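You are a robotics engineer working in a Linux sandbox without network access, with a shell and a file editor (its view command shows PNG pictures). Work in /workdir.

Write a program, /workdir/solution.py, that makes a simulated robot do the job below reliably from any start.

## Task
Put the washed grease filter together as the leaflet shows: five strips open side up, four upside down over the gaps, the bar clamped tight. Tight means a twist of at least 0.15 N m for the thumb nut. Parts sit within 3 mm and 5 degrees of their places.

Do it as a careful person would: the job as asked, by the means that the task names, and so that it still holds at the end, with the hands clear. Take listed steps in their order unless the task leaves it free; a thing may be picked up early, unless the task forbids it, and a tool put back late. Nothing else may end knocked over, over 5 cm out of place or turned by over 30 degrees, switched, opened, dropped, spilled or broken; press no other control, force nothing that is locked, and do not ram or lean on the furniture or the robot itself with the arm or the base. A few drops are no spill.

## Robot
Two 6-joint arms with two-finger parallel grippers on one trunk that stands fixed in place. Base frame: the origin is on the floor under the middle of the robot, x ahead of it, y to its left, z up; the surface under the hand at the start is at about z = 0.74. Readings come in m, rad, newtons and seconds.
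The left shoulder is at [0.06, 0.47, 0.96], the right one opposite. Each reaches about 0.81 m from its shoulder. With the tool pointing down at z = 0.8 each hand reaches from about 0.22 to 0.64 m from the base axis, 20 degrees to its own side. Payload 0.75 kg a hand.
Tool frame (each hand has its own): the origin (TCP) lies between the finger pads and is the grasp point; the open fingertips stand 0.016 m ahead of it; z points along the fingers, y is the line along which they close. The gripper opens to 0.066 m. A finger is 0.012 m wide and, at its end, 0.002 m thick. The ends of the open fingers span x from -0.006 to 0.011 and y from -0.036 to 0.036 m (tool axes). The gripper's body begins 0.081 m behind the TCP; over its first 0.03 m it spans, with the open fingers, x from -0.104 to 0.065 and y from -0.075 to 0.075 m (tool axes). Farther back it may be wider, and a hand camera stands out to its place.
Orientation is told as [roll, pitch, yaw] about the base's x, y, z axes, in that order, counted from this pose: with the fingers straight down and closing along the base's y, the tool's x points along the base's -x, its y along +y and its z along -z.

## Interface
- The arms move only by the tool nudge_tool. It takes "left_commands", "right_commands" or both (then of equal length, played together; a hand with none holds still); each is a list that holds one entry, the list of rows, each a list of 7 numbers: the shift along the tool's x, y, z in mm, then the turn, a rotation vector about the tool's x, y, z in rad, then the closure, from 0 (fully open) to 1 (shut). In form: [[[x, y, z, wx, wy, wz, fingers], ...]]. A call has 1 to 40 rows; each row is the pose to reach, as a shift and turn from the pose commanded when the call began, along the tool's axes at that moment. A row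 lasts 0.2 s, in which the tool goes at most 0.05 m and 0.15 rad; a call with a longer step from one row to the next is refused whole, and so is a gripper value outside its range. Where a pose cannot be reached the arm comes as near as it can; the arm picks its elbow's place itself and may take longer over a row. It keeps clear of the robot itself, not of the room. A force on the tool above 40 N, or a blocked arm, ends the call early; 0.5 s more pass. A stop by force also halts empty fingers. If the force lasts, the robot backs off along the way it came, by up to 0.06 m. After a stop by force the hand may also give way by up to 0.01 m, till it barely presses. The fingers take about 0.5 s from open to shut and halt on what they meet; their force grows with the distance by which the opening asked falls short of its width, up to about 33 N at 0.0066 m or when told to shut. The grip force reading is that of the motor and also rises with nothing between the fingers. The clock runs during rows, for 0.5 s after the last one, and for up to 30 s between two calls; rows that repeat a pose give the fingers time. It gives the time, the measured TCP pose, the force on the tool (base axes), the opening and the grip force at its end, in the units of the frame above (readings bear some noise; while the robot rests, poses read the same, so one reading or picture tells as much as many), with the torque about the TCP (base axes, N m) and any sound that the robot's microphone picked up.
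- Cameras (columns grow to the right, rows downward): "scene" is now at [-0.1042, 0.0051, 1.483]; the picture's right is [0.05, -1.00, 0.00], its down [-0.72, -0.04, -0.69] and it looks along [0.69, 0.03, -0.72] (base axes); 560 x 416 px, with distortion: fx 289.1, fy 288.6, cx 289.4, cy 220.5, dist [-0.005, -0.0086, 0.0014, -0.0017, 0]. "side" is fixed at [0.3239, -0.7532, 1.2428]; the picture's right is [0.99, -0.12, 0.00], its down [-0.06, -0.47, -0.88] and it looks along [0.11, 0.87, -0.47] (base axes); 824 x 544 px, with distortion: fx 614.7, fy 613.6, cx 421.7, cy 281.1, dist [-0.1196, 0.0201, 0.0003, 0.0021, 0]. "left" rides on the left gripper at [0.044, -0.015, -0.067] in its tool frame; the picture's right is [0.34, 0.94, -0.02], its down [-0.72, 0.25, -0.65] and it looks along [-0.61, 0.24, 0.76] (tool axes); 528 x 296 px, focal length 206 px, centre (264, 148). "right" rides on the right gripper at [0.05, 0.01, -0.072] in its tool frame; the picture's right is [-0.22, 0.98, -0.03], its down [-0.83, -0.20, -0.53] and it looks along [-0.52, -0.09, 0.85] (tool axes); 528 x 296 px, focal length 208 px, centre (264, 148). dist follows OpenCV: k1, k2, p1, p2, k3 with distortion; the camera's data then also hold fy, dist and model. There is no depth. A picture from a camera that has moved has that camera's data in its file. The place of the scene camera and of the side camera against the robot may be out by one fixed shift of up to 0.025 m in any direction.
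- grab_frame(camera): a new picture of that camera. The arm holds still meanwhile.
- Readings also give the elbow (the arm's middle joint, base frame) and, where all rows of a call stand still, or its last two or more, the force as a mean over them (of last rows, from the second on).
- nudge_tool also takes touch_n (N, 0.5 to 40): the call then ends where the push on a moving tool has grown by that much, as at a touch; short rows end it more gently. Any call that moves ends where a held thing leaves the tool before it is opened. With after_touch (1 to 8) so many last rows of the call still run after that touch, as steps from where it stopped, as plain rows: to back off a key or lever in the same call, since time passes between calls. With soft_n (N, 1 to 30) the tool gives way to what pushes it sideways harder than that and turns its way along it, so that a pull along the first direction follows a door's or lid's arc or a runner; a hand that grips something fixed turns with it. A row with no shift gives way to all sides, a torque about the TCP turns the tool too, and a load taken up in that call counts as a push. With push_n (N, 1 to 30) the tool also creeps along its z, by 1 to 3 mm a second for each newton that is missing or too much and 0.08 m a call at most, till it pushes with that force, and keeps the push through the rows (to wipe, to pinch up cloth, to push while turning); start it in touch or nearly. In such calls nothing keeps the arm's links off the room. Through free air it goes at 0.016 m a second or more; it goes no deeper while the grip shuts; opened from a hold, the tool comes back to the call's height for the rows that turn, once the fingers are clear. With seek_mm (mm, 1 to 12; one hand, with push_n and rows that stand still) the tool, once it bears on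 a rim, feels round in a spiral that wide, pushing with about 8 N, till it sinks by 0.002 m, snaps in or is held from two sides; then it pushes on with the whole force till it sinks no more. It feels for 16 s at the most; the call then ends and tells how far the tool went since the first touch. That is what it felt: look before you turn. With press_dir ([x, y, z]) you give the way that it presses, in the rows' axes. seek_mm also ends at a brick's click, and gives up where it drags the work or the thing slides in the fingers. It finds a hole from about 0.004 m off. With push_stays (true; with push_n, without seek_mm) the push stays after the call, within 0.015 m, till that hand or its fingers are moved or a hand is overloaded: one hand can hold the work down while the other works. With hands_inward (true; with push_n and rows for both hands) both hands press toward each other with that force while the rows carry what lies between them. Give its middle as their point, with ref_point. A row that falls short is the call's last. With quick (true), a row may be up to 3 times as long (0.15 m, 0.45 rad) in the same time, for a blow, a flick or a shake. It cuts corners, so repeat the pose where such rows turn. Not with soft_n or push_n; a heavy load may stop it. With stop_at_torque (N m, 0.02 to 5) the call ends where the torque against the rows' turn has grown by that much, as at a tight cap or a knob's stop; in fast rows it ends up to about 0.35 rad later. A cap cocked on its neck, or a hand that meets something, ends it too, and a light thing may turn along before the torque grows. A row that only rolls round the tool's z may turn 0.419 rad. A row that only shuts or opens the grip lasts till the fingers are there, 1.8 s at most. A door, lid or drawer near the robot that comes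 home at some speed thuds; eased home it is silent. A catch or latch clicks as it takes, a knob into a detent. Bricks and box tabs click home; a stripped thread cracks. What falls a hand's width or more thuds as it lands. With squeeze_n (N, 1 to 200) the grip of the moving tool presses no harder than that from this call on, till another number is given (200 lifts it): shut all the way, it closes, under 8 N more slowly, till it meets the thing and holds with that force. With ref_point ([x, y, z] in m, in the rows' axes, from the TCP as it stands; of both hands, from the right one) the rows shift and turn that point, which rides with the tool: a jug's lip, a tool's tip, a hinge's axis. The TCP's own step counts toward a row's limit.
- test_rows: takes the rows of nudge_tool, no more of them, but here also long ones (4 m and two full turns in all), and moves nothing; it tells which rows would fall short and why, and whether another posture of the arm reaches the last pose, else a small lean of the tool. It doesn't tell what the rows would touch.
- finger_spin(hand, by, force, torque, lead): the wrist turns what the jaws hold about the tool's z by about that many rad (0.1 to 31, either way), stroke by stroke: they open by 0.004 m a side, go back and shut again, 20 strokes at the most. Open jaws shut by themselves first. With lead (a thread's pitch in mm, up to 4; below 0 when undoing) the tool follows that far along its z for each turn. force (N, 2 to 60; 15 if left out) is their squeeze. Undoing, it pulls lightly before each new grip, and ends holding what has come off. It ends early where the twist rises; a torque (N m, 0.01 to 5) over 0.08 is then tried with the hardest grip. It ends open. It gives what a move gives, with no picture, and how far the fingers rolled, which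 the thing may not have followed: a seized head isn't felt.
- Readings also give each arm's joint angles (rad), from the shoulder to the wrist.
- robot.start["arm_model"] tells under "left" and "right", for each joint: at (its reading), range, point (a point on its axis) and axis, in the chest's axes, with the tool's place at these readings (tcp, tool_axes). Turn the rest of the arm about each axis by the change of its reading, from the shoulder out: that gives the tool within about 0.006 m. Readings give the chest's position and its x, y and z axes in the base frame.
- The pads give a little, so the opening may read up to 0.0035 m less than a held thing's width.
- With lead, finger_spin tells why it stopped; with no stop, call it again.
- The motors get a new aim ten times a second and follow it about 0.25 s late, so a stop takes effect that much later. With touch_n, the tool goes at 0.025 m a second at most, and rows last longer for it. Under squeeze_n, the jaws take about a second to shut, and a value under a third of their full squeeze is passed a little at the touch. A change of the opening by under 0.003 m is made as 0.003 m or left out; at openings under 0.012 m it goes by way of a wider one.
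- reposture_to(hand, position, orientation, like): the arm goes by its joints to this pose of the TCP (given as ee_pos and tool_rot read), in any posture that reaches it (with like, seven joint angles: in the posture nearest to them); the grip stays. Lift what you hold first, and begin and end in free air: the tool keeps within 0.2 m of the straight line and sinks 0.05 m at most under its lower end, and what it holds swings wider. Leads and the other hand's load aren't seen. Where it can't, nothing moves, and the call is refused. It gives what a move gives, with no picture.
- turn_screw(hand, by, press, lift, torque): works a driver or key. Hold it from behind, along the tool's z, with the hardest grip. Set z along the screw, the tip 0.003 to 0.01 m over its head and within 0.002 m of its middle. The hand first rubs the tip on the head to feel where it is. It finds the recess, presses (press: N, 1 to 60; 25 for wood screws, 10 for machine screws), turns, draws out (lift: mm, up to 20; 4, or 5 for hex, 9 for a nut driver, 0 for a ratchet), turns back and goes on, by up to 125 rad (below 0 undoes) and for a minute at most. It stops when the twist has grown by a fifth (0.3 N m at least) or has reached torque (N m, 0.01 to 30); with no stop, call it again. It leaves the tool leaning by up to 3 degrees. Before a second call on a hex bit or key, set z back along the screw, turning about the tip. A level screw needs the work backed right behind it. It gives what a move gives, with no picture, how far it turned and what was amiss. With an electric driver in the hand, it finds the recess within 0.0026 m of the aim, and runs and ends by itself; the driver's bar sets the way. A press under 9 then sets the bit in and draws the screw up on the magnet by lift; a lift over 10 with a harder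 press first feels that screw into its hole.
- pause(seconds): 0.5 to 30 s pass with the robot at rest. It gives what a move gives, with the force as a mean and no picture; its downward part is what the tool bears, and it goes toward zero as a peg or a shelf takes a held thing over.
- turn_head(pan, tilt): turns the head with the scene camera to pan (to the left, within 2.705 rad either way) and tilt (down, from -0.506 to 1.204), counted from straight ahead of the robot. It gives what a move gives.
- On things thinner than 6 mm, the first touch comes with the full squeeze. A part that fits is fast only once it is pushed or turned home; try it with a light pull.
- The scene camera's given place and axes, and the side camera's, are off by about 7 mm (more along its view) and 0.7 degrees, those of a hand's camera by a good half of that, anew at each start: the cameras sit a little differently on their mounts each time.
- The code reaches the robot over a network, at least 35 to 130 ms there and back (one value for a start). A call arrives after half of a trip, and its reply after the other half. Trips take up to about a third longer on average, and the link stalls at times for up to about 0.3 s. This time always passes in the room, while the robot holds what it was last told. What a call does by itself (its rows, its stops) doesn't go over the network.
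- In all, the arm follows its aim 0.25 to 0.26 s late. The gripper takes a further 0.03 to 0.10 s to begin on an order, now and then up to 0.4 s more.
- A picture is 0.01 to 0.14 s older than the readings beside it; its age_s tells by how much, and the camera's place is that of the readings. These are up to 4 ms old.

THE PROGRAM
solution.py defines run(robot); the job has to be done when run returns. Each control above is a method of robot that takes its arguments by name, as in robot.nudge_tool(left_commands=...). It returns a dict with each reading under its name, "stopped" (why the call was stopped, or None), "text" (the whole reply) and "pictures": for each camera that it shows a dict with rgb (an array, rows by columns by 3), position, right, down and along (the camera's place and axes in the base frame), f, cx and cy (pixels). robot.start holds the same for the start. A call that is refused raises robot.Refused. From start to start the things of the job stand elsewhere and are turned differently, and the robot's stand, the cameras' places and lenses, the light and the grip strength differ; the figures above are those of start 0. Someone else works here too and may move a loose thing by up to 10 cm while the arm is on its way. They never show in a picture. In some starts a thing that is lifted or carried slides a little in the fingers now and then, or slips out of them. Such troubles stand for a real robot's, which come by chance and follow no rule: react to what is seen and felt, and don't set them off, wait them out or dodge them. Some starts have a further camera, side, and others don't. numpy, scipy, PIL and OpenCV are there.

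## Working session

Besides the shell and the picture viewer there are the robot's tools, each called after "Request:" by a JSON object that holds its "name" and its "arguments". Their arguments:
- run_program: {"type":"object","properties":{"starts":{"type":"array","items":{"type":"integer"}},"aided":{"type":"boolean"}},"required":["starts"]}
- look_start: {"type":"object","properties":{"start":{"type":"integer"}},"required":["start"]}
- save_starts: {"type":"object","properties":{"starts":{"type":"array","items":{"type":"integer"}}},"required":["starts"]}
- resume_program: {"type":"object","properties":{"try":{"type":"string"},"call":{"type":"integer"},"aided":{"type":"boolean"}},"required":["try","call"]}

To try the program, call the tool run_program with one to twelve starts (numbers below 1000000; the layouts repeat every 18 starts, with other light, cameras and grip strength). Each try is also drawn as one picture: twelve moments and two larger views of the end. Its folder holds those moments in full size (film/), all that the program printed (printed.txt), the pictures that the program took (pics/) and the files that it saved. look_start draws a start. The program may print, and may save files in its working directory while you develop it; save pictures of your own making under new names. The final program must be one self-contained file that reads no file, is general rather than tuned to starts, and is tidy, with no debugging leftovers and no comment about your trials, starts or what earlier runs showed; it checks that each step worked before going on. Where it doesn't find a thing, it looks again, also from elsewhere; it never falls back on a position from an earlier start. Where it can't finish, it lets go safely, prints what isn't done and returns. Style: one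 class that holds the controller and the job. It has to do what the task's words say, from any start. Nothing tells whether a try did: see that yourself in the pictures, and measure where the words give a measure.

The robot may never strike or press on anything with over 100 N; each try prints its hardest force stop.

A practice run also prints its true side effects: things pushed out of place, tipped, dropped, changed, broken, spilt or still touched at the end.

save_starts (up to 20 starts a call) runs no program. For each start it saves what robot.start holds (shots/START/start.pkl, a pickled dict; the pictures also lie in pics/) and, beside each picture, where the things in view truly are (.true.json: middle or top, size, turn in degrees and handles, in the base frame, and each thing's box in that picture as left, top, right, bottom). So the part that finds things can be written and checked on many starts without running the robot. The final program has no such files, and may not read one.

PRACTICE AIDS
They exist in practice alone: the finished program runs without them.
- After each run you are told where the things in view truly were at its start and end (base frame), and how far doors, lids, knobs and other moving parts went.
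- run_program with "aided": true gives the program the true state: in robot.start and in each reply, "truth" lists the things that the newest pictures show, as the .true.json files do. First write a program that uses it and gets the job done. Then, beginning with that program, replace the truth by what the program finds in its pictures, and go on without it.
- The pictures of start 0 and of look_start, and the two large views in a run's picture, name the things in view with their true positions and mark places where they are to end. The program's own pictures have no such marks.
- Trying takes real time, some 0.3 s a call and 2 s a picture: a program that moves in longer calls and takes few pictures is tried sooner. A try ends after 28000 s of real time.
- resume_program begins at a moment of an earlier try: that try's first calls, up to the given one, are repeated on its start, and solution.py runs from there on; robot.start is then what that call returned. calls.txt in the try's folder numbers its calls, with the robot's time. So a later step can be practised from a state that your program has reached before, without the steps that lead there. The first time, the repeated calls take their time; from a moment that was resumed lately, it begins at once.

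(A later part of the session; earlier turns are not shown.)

```bash
cd /workdir; wc -l src/*.py; cat src/a_geometry.py
```

```text
  458 src/a_geometry.py
  380 src/b_vision.py
  144 src/c_job.py
  170 src/d_motion.py
  239 src/e_find.py
  188 src/f_plan.py
  202 src/g_handle.py
  126 src/h_nuts.py
 1907 total
"""Puts a baffle grease filter together: nine strips, the clamp bar and two thumb nuts.

All parts are found by fitting edge models to pictures. The filter's frame and the robot's
own fingers serve as the targets on which the arms and the hand cameras are calibrated.
Poses are 4 x 4 matrices in the base frame, lengths are metres unless said otherwise.
"""
import functools
import itertools
from types import SimpleNamespace as Record

import cv2
import numpy as np
from scipy.optimize import least_squares, linear_sum_assignment
from scipy.spatial.transform import Rotation

HANDS = {"left": 1, "right": -1}
OTHER = {"left": "right", "right": "left"}
JOINTS = [0, 1, 3, 4, 5, 6]
DOWN = np.diag([-1.0, 1.0, -1.0, 1.0])
WRIST = 0.2
REACH = 0.58
FULL_REACH = 0.598
JOINT_MARGINS = np.array([0.12, 0.03, 0.12, 0.12, 0.12, 0.12])
DECK = Record(front=0.178, top=0.88, side=0.66, slope=0.55)
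OPEN = 0.066
TIP = np.array([0.0036, 0.0, 0.016])

# Twists on a nut in N m: the job asks for 0.15, and the rest allows for the readings' error.
TWIST = Record(felt=0.08, enough=0.19, aim=0.24)
MAX_SETBACKS = 8

# The filter's proportions. Its size is measured, as a factor on these.
PITCH = 0.05
FRAME = Record(x=0.1461, y=0.0912, top=0.0281, inner_x=0.11685, inner_y=0.08645, ledge_y=0.06915,
               ledge=0.00235, block_y=0.07585, block_top=0.0259, stud_x=0.1315, stud_r=0.0026,
               stud_top=0.048, lower=0.0034, upper=0.0117, bar=0.03, thread=0.0405, tight=0.0345)
STRIP = Record(x=0.0852, y=0.0154, z=0.0082, wall=0.0009, width=0.0319)
BAR = Record(x=0.1455, y=0.0115, top=0.003, grip_x=0.036, grip_y=0.0066, grip_top=0.0262,
             hole_r=0.004)
NUT = Record(r=0.0131, hub=0.0046, top=0.017, hole_r=0.0032, lead=0.001, step=0.25, press=0.005)
BOARD = Record(x=0.407, y=0.1535, z=0.0117)

# Camera stations for the left hand; the right one's are their mirror images.
# On the frame: the aim's shift along it, the eye's offset from the aim, the hand's yaw.
CALIBRATION_VIEWS = ((0.03, -0.12, 0.05, 0.32, 0.0), (0.06, -0.02, 0.1, 0.24, 0.5),
                     (0.02, -0.18, 0.02, 0.2, -0.2), (0.05, -0.08, 0.2, 0.24, -1.2),
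                     (0.05, -0.02, 0.06, 0.24, -1.7), (0.04, -0.08, 0.04, 0.27, 1.5),
                     (0.04, -0.02, 0.06, 0.28, 2.6), (0.02, -0.08, 0.0, 0.25, 3.2),
                     (0.04, -0.1, 0.14, 0.26, 0.3))
# On a stud: the eye's offset from it and the hand's yaw.
STUD_VIEWS = ((-0.17, 0.06, 0.15, -0.3), (0.0, 0.17, 0.19, -1.3))
# Over the table: the aim's x and y, how far ahead of it the eye is, the hand's yaw.
SURVEY_VIEWS = ((0.25, 0.1, 0.03, 0.0), (0.42, 0.08, -0.06, 0.0), (0.57, 0.08, -0.14, 0.0),
                (0.25, 0.3, 0.02, -1.4), (0.42, 0.22, 0.0, -1.4), (0.55, 0.32, -0.04, -1.4),
                (0.42, 0.42, 0.0, -1.4), (0.24, 0.42, 0.02, 0.0), (0.38, 0.34, -0.03, 0.0),
                (0.58, 0.44, -0.08, 0.0), (0.23, 0.57, 0.1, 0.0), (0.45, 0.57, -0.04, 0.0),
                (0.66, 0.28, -0.12, 0.0))
WORK_AREA = ((0.1, 0.8), (-0.65, 0.75))

# What the planner counts for things, in units of about one awkward grasp.
COST = Record(pinch=1.0, slant=2.5, mishap=1.5, easy=2.2, relay=2.5, slide=2.5, out_of_reach=8.0)


# ---------------------------------------------------------------- poses

def rigid(rotation, position):
    matrix = np.eye(4)
    matrix[:3, :3], matrix[:3, 3] = rotation, position
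    return matrix


def shift(x=0.0, y=0.0, z=0.0):
    return rigid(np.eye(3), (x, y, z))


def turn(x=0.0, y=0.0, z=0.0):
    return rigid(cv2.Rodrigues(np.array([x, y, z], float))[0], 0.0)


def inverse(pose):
    return rigid(pose[:3, :3].T, -pose[:3, :3].T @ pose[:3, 3])


def from_vector(vector):
    return shift(*vector[:3]) @ turn(*vector[3:])


def to_vector(pose):
    return np.r_[pose[:3, 3], Rotation.from_matrix(pose[:3, :3]).as_rotvec()]


def apply(pose, points):
    return np.asarray(points) @ pose[:3, :3].T + pose[:3, 3]


def adjoint(pose):
    """Carries small shifts and turns from the axes of pose into the axes it is given in."""
    rotation = pose[:3, :3]
    return np.block([[rotation, np.cross(pose[:3, 3], rotation.T).T], [np.zeros((3, 3)), rotation]])


def between(start, end, share):
    return start @ from_vector(share * to_vector(inverse(start) @ end))


def line(start, end, step=0.008):
    count = int(norm((end - start)[:3, 3]) / step) + 1
    return [between(start, end, (k + 1) / count) for k in range(count)]


def heading(pose):
    return np.arctan2(pose[1, 0], pose[0, 0])


def level_at(pose, height):
    return shift(*pose[:2, 3], height) @ turn(z=heading(pose))


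def norm(vectors):
    return np.linalg.norm(vectors, axis=-1)


def unit(vectors):
    return vectors / (norm(vectors)[..., None] + 1e-12)


def spread(across, up, lean, swing, pose=None):
    """The root of a pose's covariance in its own axes, told about its z or else the vertical."""
    root = np.diag([across, across, up, lean, lean, swing])
    return root if pose is None else adjoint(rigid(pose[:3, :3].T, 0.0)) @ root


# ---------------------------------------------------------------- kinematics

def chain_of(start, hand):
    model, chest = start["arm_model"][hand], np.array(start["chest position"])
    axes = Rotation.from_matrix(np.array(model["tool_axes"]).T).as_matrix()
    return Record(at=np.array(model["at"])[JOINTS], limits=np.array(model["range"])[JOINTS],
                  points=np.array(model["point"])[JOINTS] + chest,
                  axes=unit(np.array(model["axis"])[JOINTS]),
                  tool=rigid(axes, np.array(model["tcp"]) + chest))


def forward(chain, angles, with_jacobian=False):
    pose, axes, points = np.eye(4), [], []
    for axis, point, angle in zip(chain.axes, chain.points, angles - chain.at):
        axes.append(pose[:3, :3] @ axis)
        points.append(apply(pose, point))
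        rotation = cv2.Rodrigues(axis * angle)[0]
        pose = pose @ rigid(rotation, point - rotation @ point)
    pose = pose @ chain.tool
    if not with_jacobian:
        return pose
    return pose, np.c_[np.cross(axes, pose[:3, 3] - points), axes].T


def backward(chain, pose, angles):
    """The joint angles near the given ones that bring the tool to pose."""
    for _ in range(40):
        reached, jacobian = forward(chain, angles, True)
        error = np.r_[(pose - reached)[:3, 3], to_vector(pose @ inverse(reached))[3:]]
        if np.abs(error).max() < 1e-6:
            break
        step = np.linalg.solve(jacobian.T @ jacobian + 1e-6 * np.eye(6), jacobian.T @ error)
        angles = angles + step / max(1.0, np.abs(step).max() / 0.5)
    return angles


def parking_pose(hand):
    return shift(0.26, 0.55 * HANDS[hand], 1.05) @ DOWN


def wrist_of(pose):
    return pose[:3, 3] - WRIST * pose[:3, 2]


def stretch(chain, pose):
    return norm(wrist_of(pose) - chain.points[1])


def in_range(chain, angles, margin):
    return ((angles > chain.limits[:, 0] + margin) & (angles < chain.limits[:, 1] - margin)).all()


def body_clearance(points):
    """How far the nearest of some points is ahead of the robot's deck and shoulders."""
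    x, y, z = np.moveaxis(points, -1, 0)
    return np.min(x - DECK.front + DECK.slope * (z - DECK.top).clip(min=0), axis=-1,
                  initial=1.0, where=np.abs(y) < DECK.side)


def give(chain, angles):
    """How far each joint hangs off its aim, and how far friction lets it trail, in rad."""
    load = 0.042 * max(norm((wrist_of(forward(chain, angles)) - chain.points[1])[:2]) - 0.2, 0.07)
    return (np.array([0.0, 0.005 + load, 0.011, 0.0, 0.001, 0.0]),
            np.array([0.004, load, 0.008, 0.003, 0.002, 0.006]))


def posture(chain, pose, reach, margin):
    """Joint angles for pose with the elbow up and the wrist bent down, or None."""
    if not 0.15 < stretch(chain, pose) < reach:
        return None
    way = wrist_of(pose) - chain.points[1]
    angles = np.array([np.arctan2(way[1], way[0]) * chain.axes[0, 2], 0.3, 1.4, 0.0, 1.4, 0.0])
    reached, jacobian = forward(chain, angles, True)
    angles[5] = to_vector(pose @ inverse(reached))[3:] @ jacobian[3:, 5]
    angles = backward(chain, pose, angles)
    angles[5] = (angles[5] + np.pi) % (2 * np.pi) - np.pi
    exact = np.abs(forward(chain, angles) - pose).max() < 1e-4
    usual = abs(angles[3]) < 1.4 and angles[4] > 0.3
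    return angles if exact and usual and in_range(chain, angles, margin) else None


# ---------------------------------------------------------------- shapes

def box(x, y, z):
    return np.sort(np.array([x, y, z], float).T, axis=0)


def corners(solid):
    return np.array(list(itertools.product(*solid.T)))


def box_edges(solid):
    return [(a, b) for a, b in itertools.combinations(corners(solid), 2) if (a != b).sum() == 1]


def ring(x, z, radius, count):
    angles = np.linspace(0, 2 * np.pi, count + 1)
    radius = 2 * radius / (1 + np.cos(np.pi / count))
    points = np.c_[x + radius * np.cos(angles), radius * np.sin(angles), np.full(count + 1, z)]
    return list(zip(points, points[1:]))


def shape_of(edges, solids, size=1.0, rods=(), dark=()):
    """Edges, the boxes that hide them, upright rods (x, radius, foot, top) and black spots."""
    edges = size * np.array(edges, float)
    blocks = [*solids, *(box((x - r, x + r), (-r, r), heights) for x, r, *heights in rods)]
    return Record(edges=edges, solids=size * np.reshape(solids, (-1, 2, 3)), blocks=size * np.array(blocks),
                  rods=size * np.reshape(rods, (-1, 4)), dark=size * np.reshape(dark, (-1, 3)),
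                  bounds=np.array([edges.min((0, 1)) * (1, 1, 0), edges.max((0, 1))]))


def frame_shape(size):
    f, edges, solids, rods = FRAME, [], [], []
    outline = [(-0.00805, f.ledge), (-0.00805, 0.0211), (-0.00585, f.block_top),
               (0.00585, f.block_top), (0.00805, 0.0211), (0.00805, f.ledge)]
    for side in (-1, 1):
        x, y, inner_x, inner_y = side * np.array([f.x, f.y, f.inner_x, f.inner_y])
        solids += [box((inner_x, x), (-y, y), (0, f.top)), box((-x, x), (inner_y, y), (0, f.top)),
                   box((-x, x), (side * f.ledge_y, y), (0, f.ledge))]
        for b, z in ((f.inner_y, f.top), (f.ledge_y, 0)):
            edges.append(((inner_x, -b, z), (inner_x, b, z)))
        for b, z in ((inner_y, f.top), (inner_y, f.ledge), (side * f.ledge_y, f.ledge)):
            edges.append(((-inner_x, b, z), (inner_x, b, z)))
        for a in (-inner_x, inner_x):
            edges += [((a, inner_y, f.ledge), (a, inner_y, f.top)),
                      ((a, inner_y, f.ledge), (a, side * f.ledge_y, f.ledge))]
        for middle in (np.arange(4) - 1.5) * PITCH:
            face = np.array([(middle + a, side * f.block_y, z) for a, z in outline])
            back = np.array([(middle + a, inner_y, z) for a, z in outline])
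            edges += [(ends[k - 1], ends[k]) for ends in (face, back) for k in range(6)]
            edges += [(face[k], back[k]) for k in (0, 2, 3, 5)]
            solids += [box((middle - a, middle + a), (side * f.block_y, y), (0, z))
                       for a, z in outline[3:5]]
        rods.append((side * f.stud_x, f.stud_r, f.top, f.stud_top))
        edges += ring(side * f.stud_x, f.stud_top, f.stud_r, 6)
    return shape_of(edges + box_edges(box((-f.x, f.x), (-f.y, f.y), (0, f.top))), solids, size, rods)


def strip_shape(size, roll=0.0):
    """A channel along x, open side up unless rolled over."""
    x, y, z, wall = STRIP.x, STRIP.y, STRIP.z, STRIP.wall
    edges, solids = [], [box((-x, x), (-y, y), (-z, wall - z))]
    for side in (-1, 1):
        solids.append(box((-x, x), (side * y, side * (y - wall)), (-z, z)))
        edges += [((-x, side * b, c), (x, side * b, c))
                  for b, c in ((y, z), (y, -z), (y - wall, wall - z))]
        for b, c in ((y, -z),) if roll else ((y, -z), (y - wall, wall - z)):
            end = [(side * x, *corner) for corner in ((-b, z), (-b, c), (b, c), (b, z))]
            edges += zip(end, end[1:])
    edges, solids = apply(turn(x=roll), edges), np.sort(apply(turn(x=roll), solids), axis=1)
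    foot = (0, 0, edges[..., 2].min())
    edges, solids = edges - foot, solids - foot
    return shape_of(edges[edges[..., 2].min(1) > 0.002] if roll else edges, solids, size)


def bar_shape(size):
    """A flat plate along x with two holes and a black grip."""
    solids = [box((-BAR.x, BAR.x), (-BAR.y, BAR.y), (0, BAR.top)),
              box((-BAR.grip_x, BAR.grip_x), (-BAR.grip_y, BAR.grip_y), (BAR.top, BAR.grip_top))]
    edges = [(a, b) for solid in solids for a, b in box_edges(solid) if a[2] > 0]
    for side in (-1, 1):
        edges += ring(side * FRAME.stud_x, BAR.top, BAR.hole_r, 8)
    return shape_of(edges, solids, size, dark=[(x, 0, 0.02) for x in (-0.025, 0, 0.025)])


def nut_shape(size):
    """A knurled disc that stands on a narrow hub."""
    edges = ring(0, NUT.hub, NUT.r, 20) + ring(0, NUT.top, NUT.r, 20) + ring(0, NUT.top, NUT.hole_r, 8)
    dark = [(x, y, 0.011) for x in (-0.005, 0.005) for y in (-0.005, 0.005)]
    return shape_of(edges, [], size, [(0, NUT.r, NUT.hub, NUT.top)], dark)


def board_shape(x, y):
    """The board, together with the table under it."""
    solid = box((-x, x), (-y, y), (-0.2, 0))
    return shape_of(box_edges(solid), [solid])


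def finger_hulls(gap):
    """Convex pieces that wrap the fingers, in the tool's axes."""
    wedge = [(x, y, 16) for x in (-1.5, 8.5) for y in (0, 2.3)]
    wedge += [(x, y, -46) for x in (-24, 21.5) for y in (5, 29)]
    heel = [(x, y, z) for y in (4, 29)
            for x, z in ((16, -24), (27, -40), (29, -46), (27, -54), (24, -64), (-30, -64), (-26, -46))]
    return [(np.array(piece) / 1000 + (0, gap / 2, 0)) * (1, side, 1)
            for piece in (wedge, heel) for side in (-1, 1)]


def body_hulls():
    """Boxes that wrap the rest of a hand: slide, wrist, bracket and camera."""
    return [corners(box(*sides)) / 1000 for sides in (
        ((-28, 28), (-77, 77), (-105, -62)), ((-40, 32), (-35, 35), (-230, -100)),
        ((-106, -25), (-28, 28), (-135, -81)), ((25, 72), (-32, 32), (-96, -62)))]


def finger_outline(gap):
    """Points on the fingers' silhouette and its directions, with the finger to one same side."""
    points, directions = [], []
    for side in (-1, 1):
        path = np.array([(-21.1, 5.5, -39.9), (-1.2, 0, 16), (8.4, 0, 16), (8.4, 2.2, 16),
                         (14.7, 15.5, -14.9)])
        path = (path / 1000 + (0, gap / 2, 0)) * (1, side, 1)
        for a, b, count in zip(path, path[1:], (30, 8, 0, 24)):
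            points += [a + (b - a) * t for t in np.linspace(0.12, 0.9, count)]
            directions += [side * unit(a - b)] * count
    return np.array(points), np.array(directions)


def lattice(solid, spacing):
    return np.array(list(itertools.product(
        *(np.linspace(a, b, int((b - a) / spacing) + 2) for a, b in solid.T))))


@functools.cache
def hand_points(gap):
    """Points on a hand's surface, the fingertips' first."""
    points = [(TIP[0] + x, side * (gap / 2 + y), TIP[2] - back)
              for back in (0, 0.003, 0.006, 0.009, 0.012, 0.016, 0.02, 0.026, 0.034, 0.045, 0.06)
              for x in (-0.0048 - 0.36 * back, 0, 0.0048 + 0.21 * back)
              for y in (0, 0.0022 + 0.43 * back) for side in (-1, 1)]
    return np.concatenate([points, *(lattice(hull[[0, -1]], 0.04) for hull in body_hulls())])


def distances(points, pose, solids):
    """How far points are from the nearest of some boxes; below nought inside."""
    local = np.moveaxis(apply(inverse(pose), points), -1, 0)
    return np.min([np.max([np.abs(x - (a + b) / 2) - (b - a) / 2 for x, a, b in zip(local, *solid)], 0)
                   for solid in solids], axis=0)


def placed(poses, points):
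    """The points as each of many poses places them."""
    poses = np.asarray(poses)
    return points @ poses[..., :3, :3].swapaxes(-1, -2) + poses[..., None, :3, 3]


def footprint(shape, spacing=0.016):
    return lattice(shape.bounds * (1, 1, 0), spacing)[::2]


def outline(thing):
    return apply(thing.pose, footprint(thing.shape))


def middle(thing):
    return apply(thing.pose, thing.shape.bounds.mean(0))


def ground_gap(points, thing):
    """The least distance, seen from above, of each row of points from a thing."""
    column = thing.shape.bounds + [[0, 0, -1], [0, 0, 1]]
    return distances(points, level_at(thing.pose, 0.75), [column]).min(-1)


def grasps_at(places, depths, headings, width, slant=0.0, spare=0.0075):
    """Tool poses in a part's axes, with the fingertips some depth under a place. Where the hand
    comes in at a sideways slant, the part squares up to the fingers as they close."""
    attitudes = [(lean, 0) for lean in (0, -0.16, 0.16, -0.32, 0.32, -0.48, 0.48, -0.68, 0.68)]
    attitudes += [(0, roll) for roll in (-slant, slant) if slant]
    grasps = []
    for (x, y, top, cost), depth, angle in itertools.product(places, depths, headings):
        place = shift(x, y, top - depth) @ turn(z=angle)
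        for lean, roll in attitudes:
            tool = turn(y=lean) @ DOWN @ shift(*-TIP)
            grasps.append(Record(
                pose=place @ tool, approach=place @ turn(x=roll) @ tool, lean=lean, depth=depth,
                width=width, opening=width + spare,
                cost=cost + 7 * lean ** 2 + 1.2 * (depth < depths[0]) + COST.slant * bool(roll)))
    return grasps


def kinds_of(size):
    """For each kind of part its shape, its grasps and the turns that leave it as it is."""
    half, full = (0, np.pi), np.arange(16) * np.pi / 8

    def along_strip(y, cost):
        return [(size * x, size * y, size * 2 * STRIP.z, cost + 900 * x * x)
                for x in np.arange(-3, 4) * 0.015]

    across = grasps_at(along_strip(0, 0), (0.011, 0.007), half, size * STRIP.width, 0.2)
    by_wall = grasps_at(along_strip(-STRIP.y, COST.pinch) + along_strip(STRIP.y, COST.pinch),
                        (0.011, 0.007), half, 0.0013, 0.35, 0.0112)
    by_grip = grasps_at([(size * x, 0, size * BAR.grip_top, 3000 * x * x) for x in np.arange(-2, 3) * 0.01],
                        (0.016, 0.01), half, size * 2 * BAR.grip_y, 0.3, 0.01)
    by_rim = grasps_at([(0, 0, size * NUT.top, 0)], (0.01, 0.006), full, size * 2 * NUT.r, 0, 0.011)
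    by_end = grasps_at([(size * side * FRAME.stud_x, size * y, size * FRAME.top, 200 * y * y)
                        for side in (-1, 1) for y in (-0.07, -0.05, -0.03, 0.03, 0.05, 0.07)],
                       (0.0062,), (-np.pi / 2, np.pi / 2), size * (FRAME.x - FRAME.inner_x))
    return {name: Record(name=name, shape=shape, grasps=grasps, turns=[turn(z=a) for a in turns],
                         costs=np.array([grasp.cost for grasp in grasps]),
                         wrists=np.array([wrist_of(grasp.pose) for grasp in grasps]),
                         hands=np.array([apply(g.approach, hand_points(g.opening)) for g in grasps]))
            for name, shape, grasps, turns in (
                ("lower strip", strip_shape(size), across + by_wall, half),
                ("upper strip", strip_shape(size, np.pi), across, half),
                ("bar", bar_shape(size), by_grip, half),
                ("nut", nut_shape(size), by_rim, full),
                ("frame", frame_shape(size), by_end, (0,)))}


def way_in(depth, tilt, wiggle):
    """A part's poses on its way into a seat, in the seat's axes. A strip is tilted one way or the
    other: it dips one end in and brings that up to the wall, so that the other end goes clear."""
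    slip = tilt * (0.0027 + wiggle)
    heights = (0.01, 0, -0.001, -0.011) if tilt else (0.005, 0, -0.003, -0.008)
    marks = np.cumsum([0, 3, 13 if wiggle else 3, 4])
    way = []
    for k in range(marks[-1] + 1):
        x, z, pitch, radius = (np.interp(k, marks, values) for values in (
            (-slip, -slip, slip, slip), heights, (0.07, 0.07, 0.07, 0.035), (0, 0.4, 1, 0)))
        way.append(shift(x + wiggle * radius * np.cos(k) * (not tilt), wiggle * radius * np.sin(k), depth + z)
                   @ turn(y=tilt * pitch))
    return np.array(way + [shift(z=-0.002)])


def seats_of(size):
    """The parts' places in the frame in the leaflet's order, and how deep each goes in."""
    rows = (("lower strip", np.arange(-2, 3) * PITCH, FRAME.lower, FRAME.top),
            ("upper strip", np.arange(-1.5, 2) * PITCH, FRAME.upper, FRAME.top),
            ("bar", [0], FRAME.bar, FRAME.stud_top),
            ("nut", [-FRAME.stud_x, FRAME.stud_x], FRAME.thread, FRAME.stud_top))
    return [Record(name=name, pose=shift(size * x, 0, size * z) @ turn(z=np.pi / 2 * ("strip" in name)),
                   depth=size * (mouth - z), part=None, turned=0.0, twist=0.0)
            for name, places, z, mouth in rows for x in places]
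```

```bash
cd /workdir; cat src/g_handle.py
```

```text
    # ------------------------------------------------------------ handling

    def inspect(self, hand, part, grasp):
        """Looks at a loose part from aside and from just above; tells if it has hardly moved."""
        was = middle(part)
        aside = part.pose[:3, 1] * np.sign(part.pose[:3, 1] @ (self.arms[hand].chain.points[1] - was))
        views = self.tour(hand, [(was, 0.09 * aside + (0, 0, 0.18), np.arctan2(-aside[1], -aside[0]))])
        self.travel(hand, shift(z=0.04) @ part.pose @ grasp.approach)
        views.append(self.look(hand))
        self.relocate(views, part)
        proof = min(part.proof * right_way_up(views, part),
                    0.1 + support(views[-1:], part.shape, part.pose, self.around(part)))
        DEBUG('   found', ERR(self, part), '%.2f %.2f' % (part.proof, proof), 'moved %.1f' % (norm(middle(part) - was) * 1000))  #D
        if proof < 0.5 or not self.rests(part):
            self.phantoms.append((part.kind.name, was))
            self.parts = self.things(self.frame, part)
            raise Setback(f"the {part.kind.name} isn't where it was")
        return norm(middle(part) - was) < 0.006

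    def grip(self, hand, part, grasp):
        """Goes down round a part and grips it."""
        arm, goal = self.arms[hand], part.pose @ grasp.approach
        above = part.pose @ shift(z=grasp.depth + 0.008) @ grasp.approach
        arm.closure = 1 - grasp.opening / OPEN
        self.follow(hand, line(self.tool(hand), above))
        self.settle(hand, above)
        self.follow(hand, line(above, goal, 0.005))
        DEBUG('   down', ((self.tool(hand) - goal)[:3, 3] * 1000).round(1))  #D
        if (self.tool(hand) - goal)[2, 3] > 0.004:
            raise Setback(f"the fingers didn't get down round the {part.kind.name}")
        self.set_gap(hand, 0)
        DEBUG('   gap %.1f of %.1f' % (self.gap(hand) * 1000, grasp.width * 1000), self.reading[hand + '_grasp_force'])  #D
        if not -0.005 < self.gap(hand) - grasp.width < 0.003:
            raise Setback(f"the fingers didn't close on the {part.kind.name}")
        arm.part, arm.grasp, arm.origin = part, grasp, self.tool(hand)
        arm.hold = inverse(arm.origin) @ goal @ inverse(grasp.pose)
        arm.hold[1, 3] = inverse(grasp.pose)[1, 3]

    def grip_on_frame(self, hand, part, grasp):
        """Grips the frame or what is fast on it, after a look from just above."""
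        self.travel(hand, shift(z=0.04) @ part.pose @ grasp.pose)
        self.track_frame(self.look_with_both(), 0.004)
        self.grip(hand, part, grasp)

    def let_go(self, hand):
        arm = self.arms[hand]
        arm.part = None
        self.set_gap(hand, arm.grasp.opening - 0.001)
        self.follow(hand, line(self.tool(hand), shift(z=0.035) @ self.tool(hand), 0.005))
        arm.closure = 0.0

    def check_hold(self, hand, views):
        """Sees how the part lies in the hand, also if it has slid there."""
        arm, part = self.arms[hand], self.arms[hand].part
        slack = np.diag([0.002, 0.0007, 0.0015, 0.004 + 0.8 * arm.grasp.width, 0.05, 0.01])
        root = adjoint(inverse(arm.hold) @ shift(*TIP)) @ slack
        pose = self.tool(hand) @ arm.hold
        guesses = [(pose, root * factors) for factors in (1, (3, 1, 3, 3, 3, 1), (8, 1, 2, 1, 1, 1))]
        proof, part.pose = best_fit(views, part.shape, guesses, self.things(part), 0.03)
        DEBUG('   hold %.2f' % proof, (to_vector(shift(*-TIP) @ inverse(self.tool(hand)) @ part.pose @ inverse(arm.hold) @ shift(*TIP)) * 1000).round(1), ERR(self, part))  #D
        if proof < 0.42:
            raise Setback(f"the {part.kind.name} isn't seen in the hand")
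        arm.hold = inverse(self.tool(hand)) @ part.pose

    def size_up(self, hand, seat, within):
        """Comes down to just over a seat and sees how the frame and the held part truly lie."""
        arm, other = self.arms[hand], OTHER[hand]
        tool, side = self.frame.pose @ within @ arm.grasp.pose, HANDS[other]
        hull = apply(arm.hold, np.concatenate(arm.part.shape.edges))
        low = apply(tool @ arm.hold, corners(arm.part.shape.bounds))[:, 2].min()
        tool = shift(z=self.seat_pose(seat)[2, 3] + seat.depth + 0.01 - low) @ tool
        self.travel(hand, shift(z=0.05) @ tool)
        self.watch(other, self.seat_pose(seat)[:3, 3])
        overview = self.look(hand)
        self.follow(hand, line(self.tool(hand), tool))
        near, views = self.look(hand), [self.look(other)]
        if seat.name == "bar":
            stud = apply(self.frame.pose, self.size * np.array([side * FRAME.stud_x, 0, FRAME.stud_top]))
            views += self.tour(other, [(stud, (x, side * y, z), side * yaw) for x, y, z, yaw in STUD_VIEWS])
        own = [without(view, apply(view.tool, hull)) for view in (overview, near)]
        bare = [without(view, apply(near.tool, hull)) for view in views]
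        self.track_frame(own + bare)
        self.fit_frame(own, 0.001)
        DEBUG('   own', *self.note)  #D
        for view, clear in zip(views, bare):
            seen = refine([clear], self.frame.shape, self.frame.pose, 3 * self.play(view, self.frame.pose),
                          self.lying())
            view.pose = self.frame.pose @ inverse(seen.pose) @ view.pose
        self.check_hold(hand, [near] + views)

    def centre(self, hand, seat):
        """Nudges the held part sideways to the middle of a seat that leaves it much play."""
        arm, place = self.arms[hand], self.seat_pose(seat)
        for _ in range(8):
            miss = (inverse(place) @ self.tool(hand) @ arm.hold)[1, 3]
            DEBUG(' %.1f' % (miss * 1000), end='')  #D
            if abs(miss) < 0.0007:
                break
            self.send(hand, [shift(*-miss * place[:3, 1]) @ arm.command])
        DEBUG()  #D

    def seek(self, hand, seat):
        """Feels for the stud with the nut that bears on it, and tells whether the nut went on."""
        arm = self.arms[hand]
        self.send(hand, [arm.command] * 2, may_stop=True, push_n=8, seek_mm=4)
        DEBUG(self.reading['text'].split('head pan')[1], ((self.tool(hand) @ arm.hold - self.seat_pose(seat))[:3, 3] * 1000).round(1), self.reading[hand + '_contact_force'])  #D
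        arm.command = self.read_pose(hand)
        return (self.tool(hand) @ arm.hold - self.seat_pose(seat))[2, 3] < 0.004

    def insert(self, hand, seat, goal):
        """Lowers the held part into its seat; if it catches, looks again and wiggles it in."""
        arm, within = self.arms[hand], inverse(self.frame.pose) @ goal
        for wiggle in (0, 0.001, 0.0015, 0.002, 0.003):
            self.size_up(hand, seat, within)
            ways = [self.frame.pose @ within @ way_in(seat.depth, tilt, wiggle) @ inverse(arm.hold)
                    for tilt in ((-1, 1) if "strip" in seat.name else (0,))]
            way = min(ways, key=lambda way: max(stretch(arm.chain, way[0]), REACH - 0.02) + 0.02 * way[0, 2, 2])
            if any(self.posture(hand, pose, FULL_REACH) is None for pose in way[[0, -1]]):
                raise Setback(f"the {arm.part.kind.name} has turned too far in the fingers")
            self.settle(hand, way[0], apply(arm.hold, 0.8 * arm.part.shape.bounds * (1, 0, 0)), 0.0008)
            for stage in (way[1:-1], line(way[-2], way[-1], 0.004)):
                self.follow(hand, stage)
                DEBUG('   in', ((self.tool(hand) - stage[-1])[:3, 3] * 1000).round(1), self.reading[hand + '_contact_force'])  #D
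                if (self.tool(hand) - stage[-1])[2, 3] > 0.006:
                    break
            else:
                if seat.name == "upper strip":
                    self.centre(hand, seat)
                return self.let_go(hand)
            if seat.name == "nut" and self.seek(hand, seat):
                arm.part = None
                self.set_gap(hand, arm.grasp.opening)
                return self.withdraw(hand)
            if seat.name == "nut":
                self.withdraw(hand)
        raise Setback(f"the {arm.part.kind.name} won't go into its place")

    def lay_down(self, hand, tool):
        """Sets the held part down with the tool at this pose."""
        arm = self.arms[hand]
        self.travel(hand, shift(z=0.015) @ tool)
        self.follow(hand, line(self.tool(hand), shift(z=-0.002) @ tool, 0.004))
        arm.part.pose = tool @ arm.hold
        self.let_go(hand)

    def slide_frame(self, hand, goal):
        arm = self.arms[hand]
        self.follow(hand, line(self.tool(hand), goal @ inverse(arm.hold), 0.006))
        self.move_frame_to(level_at(self.tool(hand) @ arm.hold, self.level))
        self.let_go(hand)
        self.track_frame(self.look_over(hand, self.frame.pose[:3, 3]), 0.008)

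    def look_over(self, hand, place):
        """Pictures of a place on the frame, from two sides and from where the other hand is."""
        target, side = (place + self.frame.pose[:3, 3]) / 2, HANDS[hand]
        views = self.tour(hand, [(target, (-0.12, 0.0, 0.2), 0.0), (target, (-0.03, 0.13 * side, 0.21), 0.0)])
        return views + [self.look(OTHER[hand])]

    def review(self, views):
        """Checks the topmost layer of fitted parts; one that doesn't sit well counts as loose."""
        filled = [seat for seat in self.seats if seat.part and not seat.turned]
        if any(seat.turned for seat in self.seats):
            filled = [seat for seat in filled if seat.name == "nut"]
        for seat in [seat for seat in filled if seat.name == filled[-1].name]:
            part, place = seat.part, self.seat_pose(seat)
            guesses = [(place, np.diag([0.001, 0.002, 0.0005, 0.01, 0.005, 0.02])),
                       (shift(z=0.007) @ place, np.diag([0.003, 0.003, 0.005, 0.06, 0.08, 0.03]))]
            part.proof, part.pose = best_fit(views, part.shape, guesses, self.things(part), 0.07)
            offset = inverse(place) @ part.pose
            height = apply(offset, corners(part.shape.bounds)[::2])[:, 2].max()
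            if part.proof < 0.45:
                seat.part, self.parts = None, self.things(self.frame, part)
            elif height > 0.006 or abs(offset[1, 3]) > (0.002 if seat.name == "upper strip" else 0.004):
                seat.part = None
            DEBUG('   seated' if seat.part else '   UNSEATED', '%.2f' % part.proof, (to_vector(offset) * 1000).round(1), TRUE(self, seat))  #D

    def make(self, move):
        hand, part, seat, grasp = move.hand, move.part, move.seat, move.grasp
        DEBUG('MOVE', part.kind.name, hand, 'cost %.1f lean %.2f' % (move.cost, move.grasp.lean), (apply(move.grasp.pose, TIP) * 1000).round(), 'seat %.0f' % (seat.pose[0, 3] * 1000) if seat else move.goal[:2, 3], 'call', len(self.robot.log)); SAVE(self)  #D
        self.watch(OTHER[hand], move.goal[:3, 3], part.pose @ grasp.pose, move.goal @ grasp.pose)
        if part is not self.frame and not self.inspect(hand, part, grasp):
            return
        self.mishaps.append(wrist_of(part.pose @ grasp.pose))
        if part is self.frame:
            self.grip_on_frame(hand, part, grasp)
            self.slide_frame(hand, move.goal)
        elif seat is None:
            self.grip(hand, part, grasp)
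            self.travel(hand, shift(z=0.055) @ move.goal @ grasp.pose)
            self.check_hold(hand, self.look_with_both())
            tool = move.goal @ inverse(self.arms[hand].hold)
            self.lay_down(hand, move.goal @ grasp.pose if self.posture(hand, tool, FULL_REACH) is None else tool)
            part.pose, part.relays = move.goal, part.relays + 1
        else:
            self.grip(hand, part, grasp)
            self.insert(hand, seat, move.goal)
            seat.part, part.pose = part, self.seat_pose(seat)
            views = self.look_over(hand, move.goal[:3, 3])
            self.track_frame(views)
            self.review(views)
        self.mishaps.pop()
```

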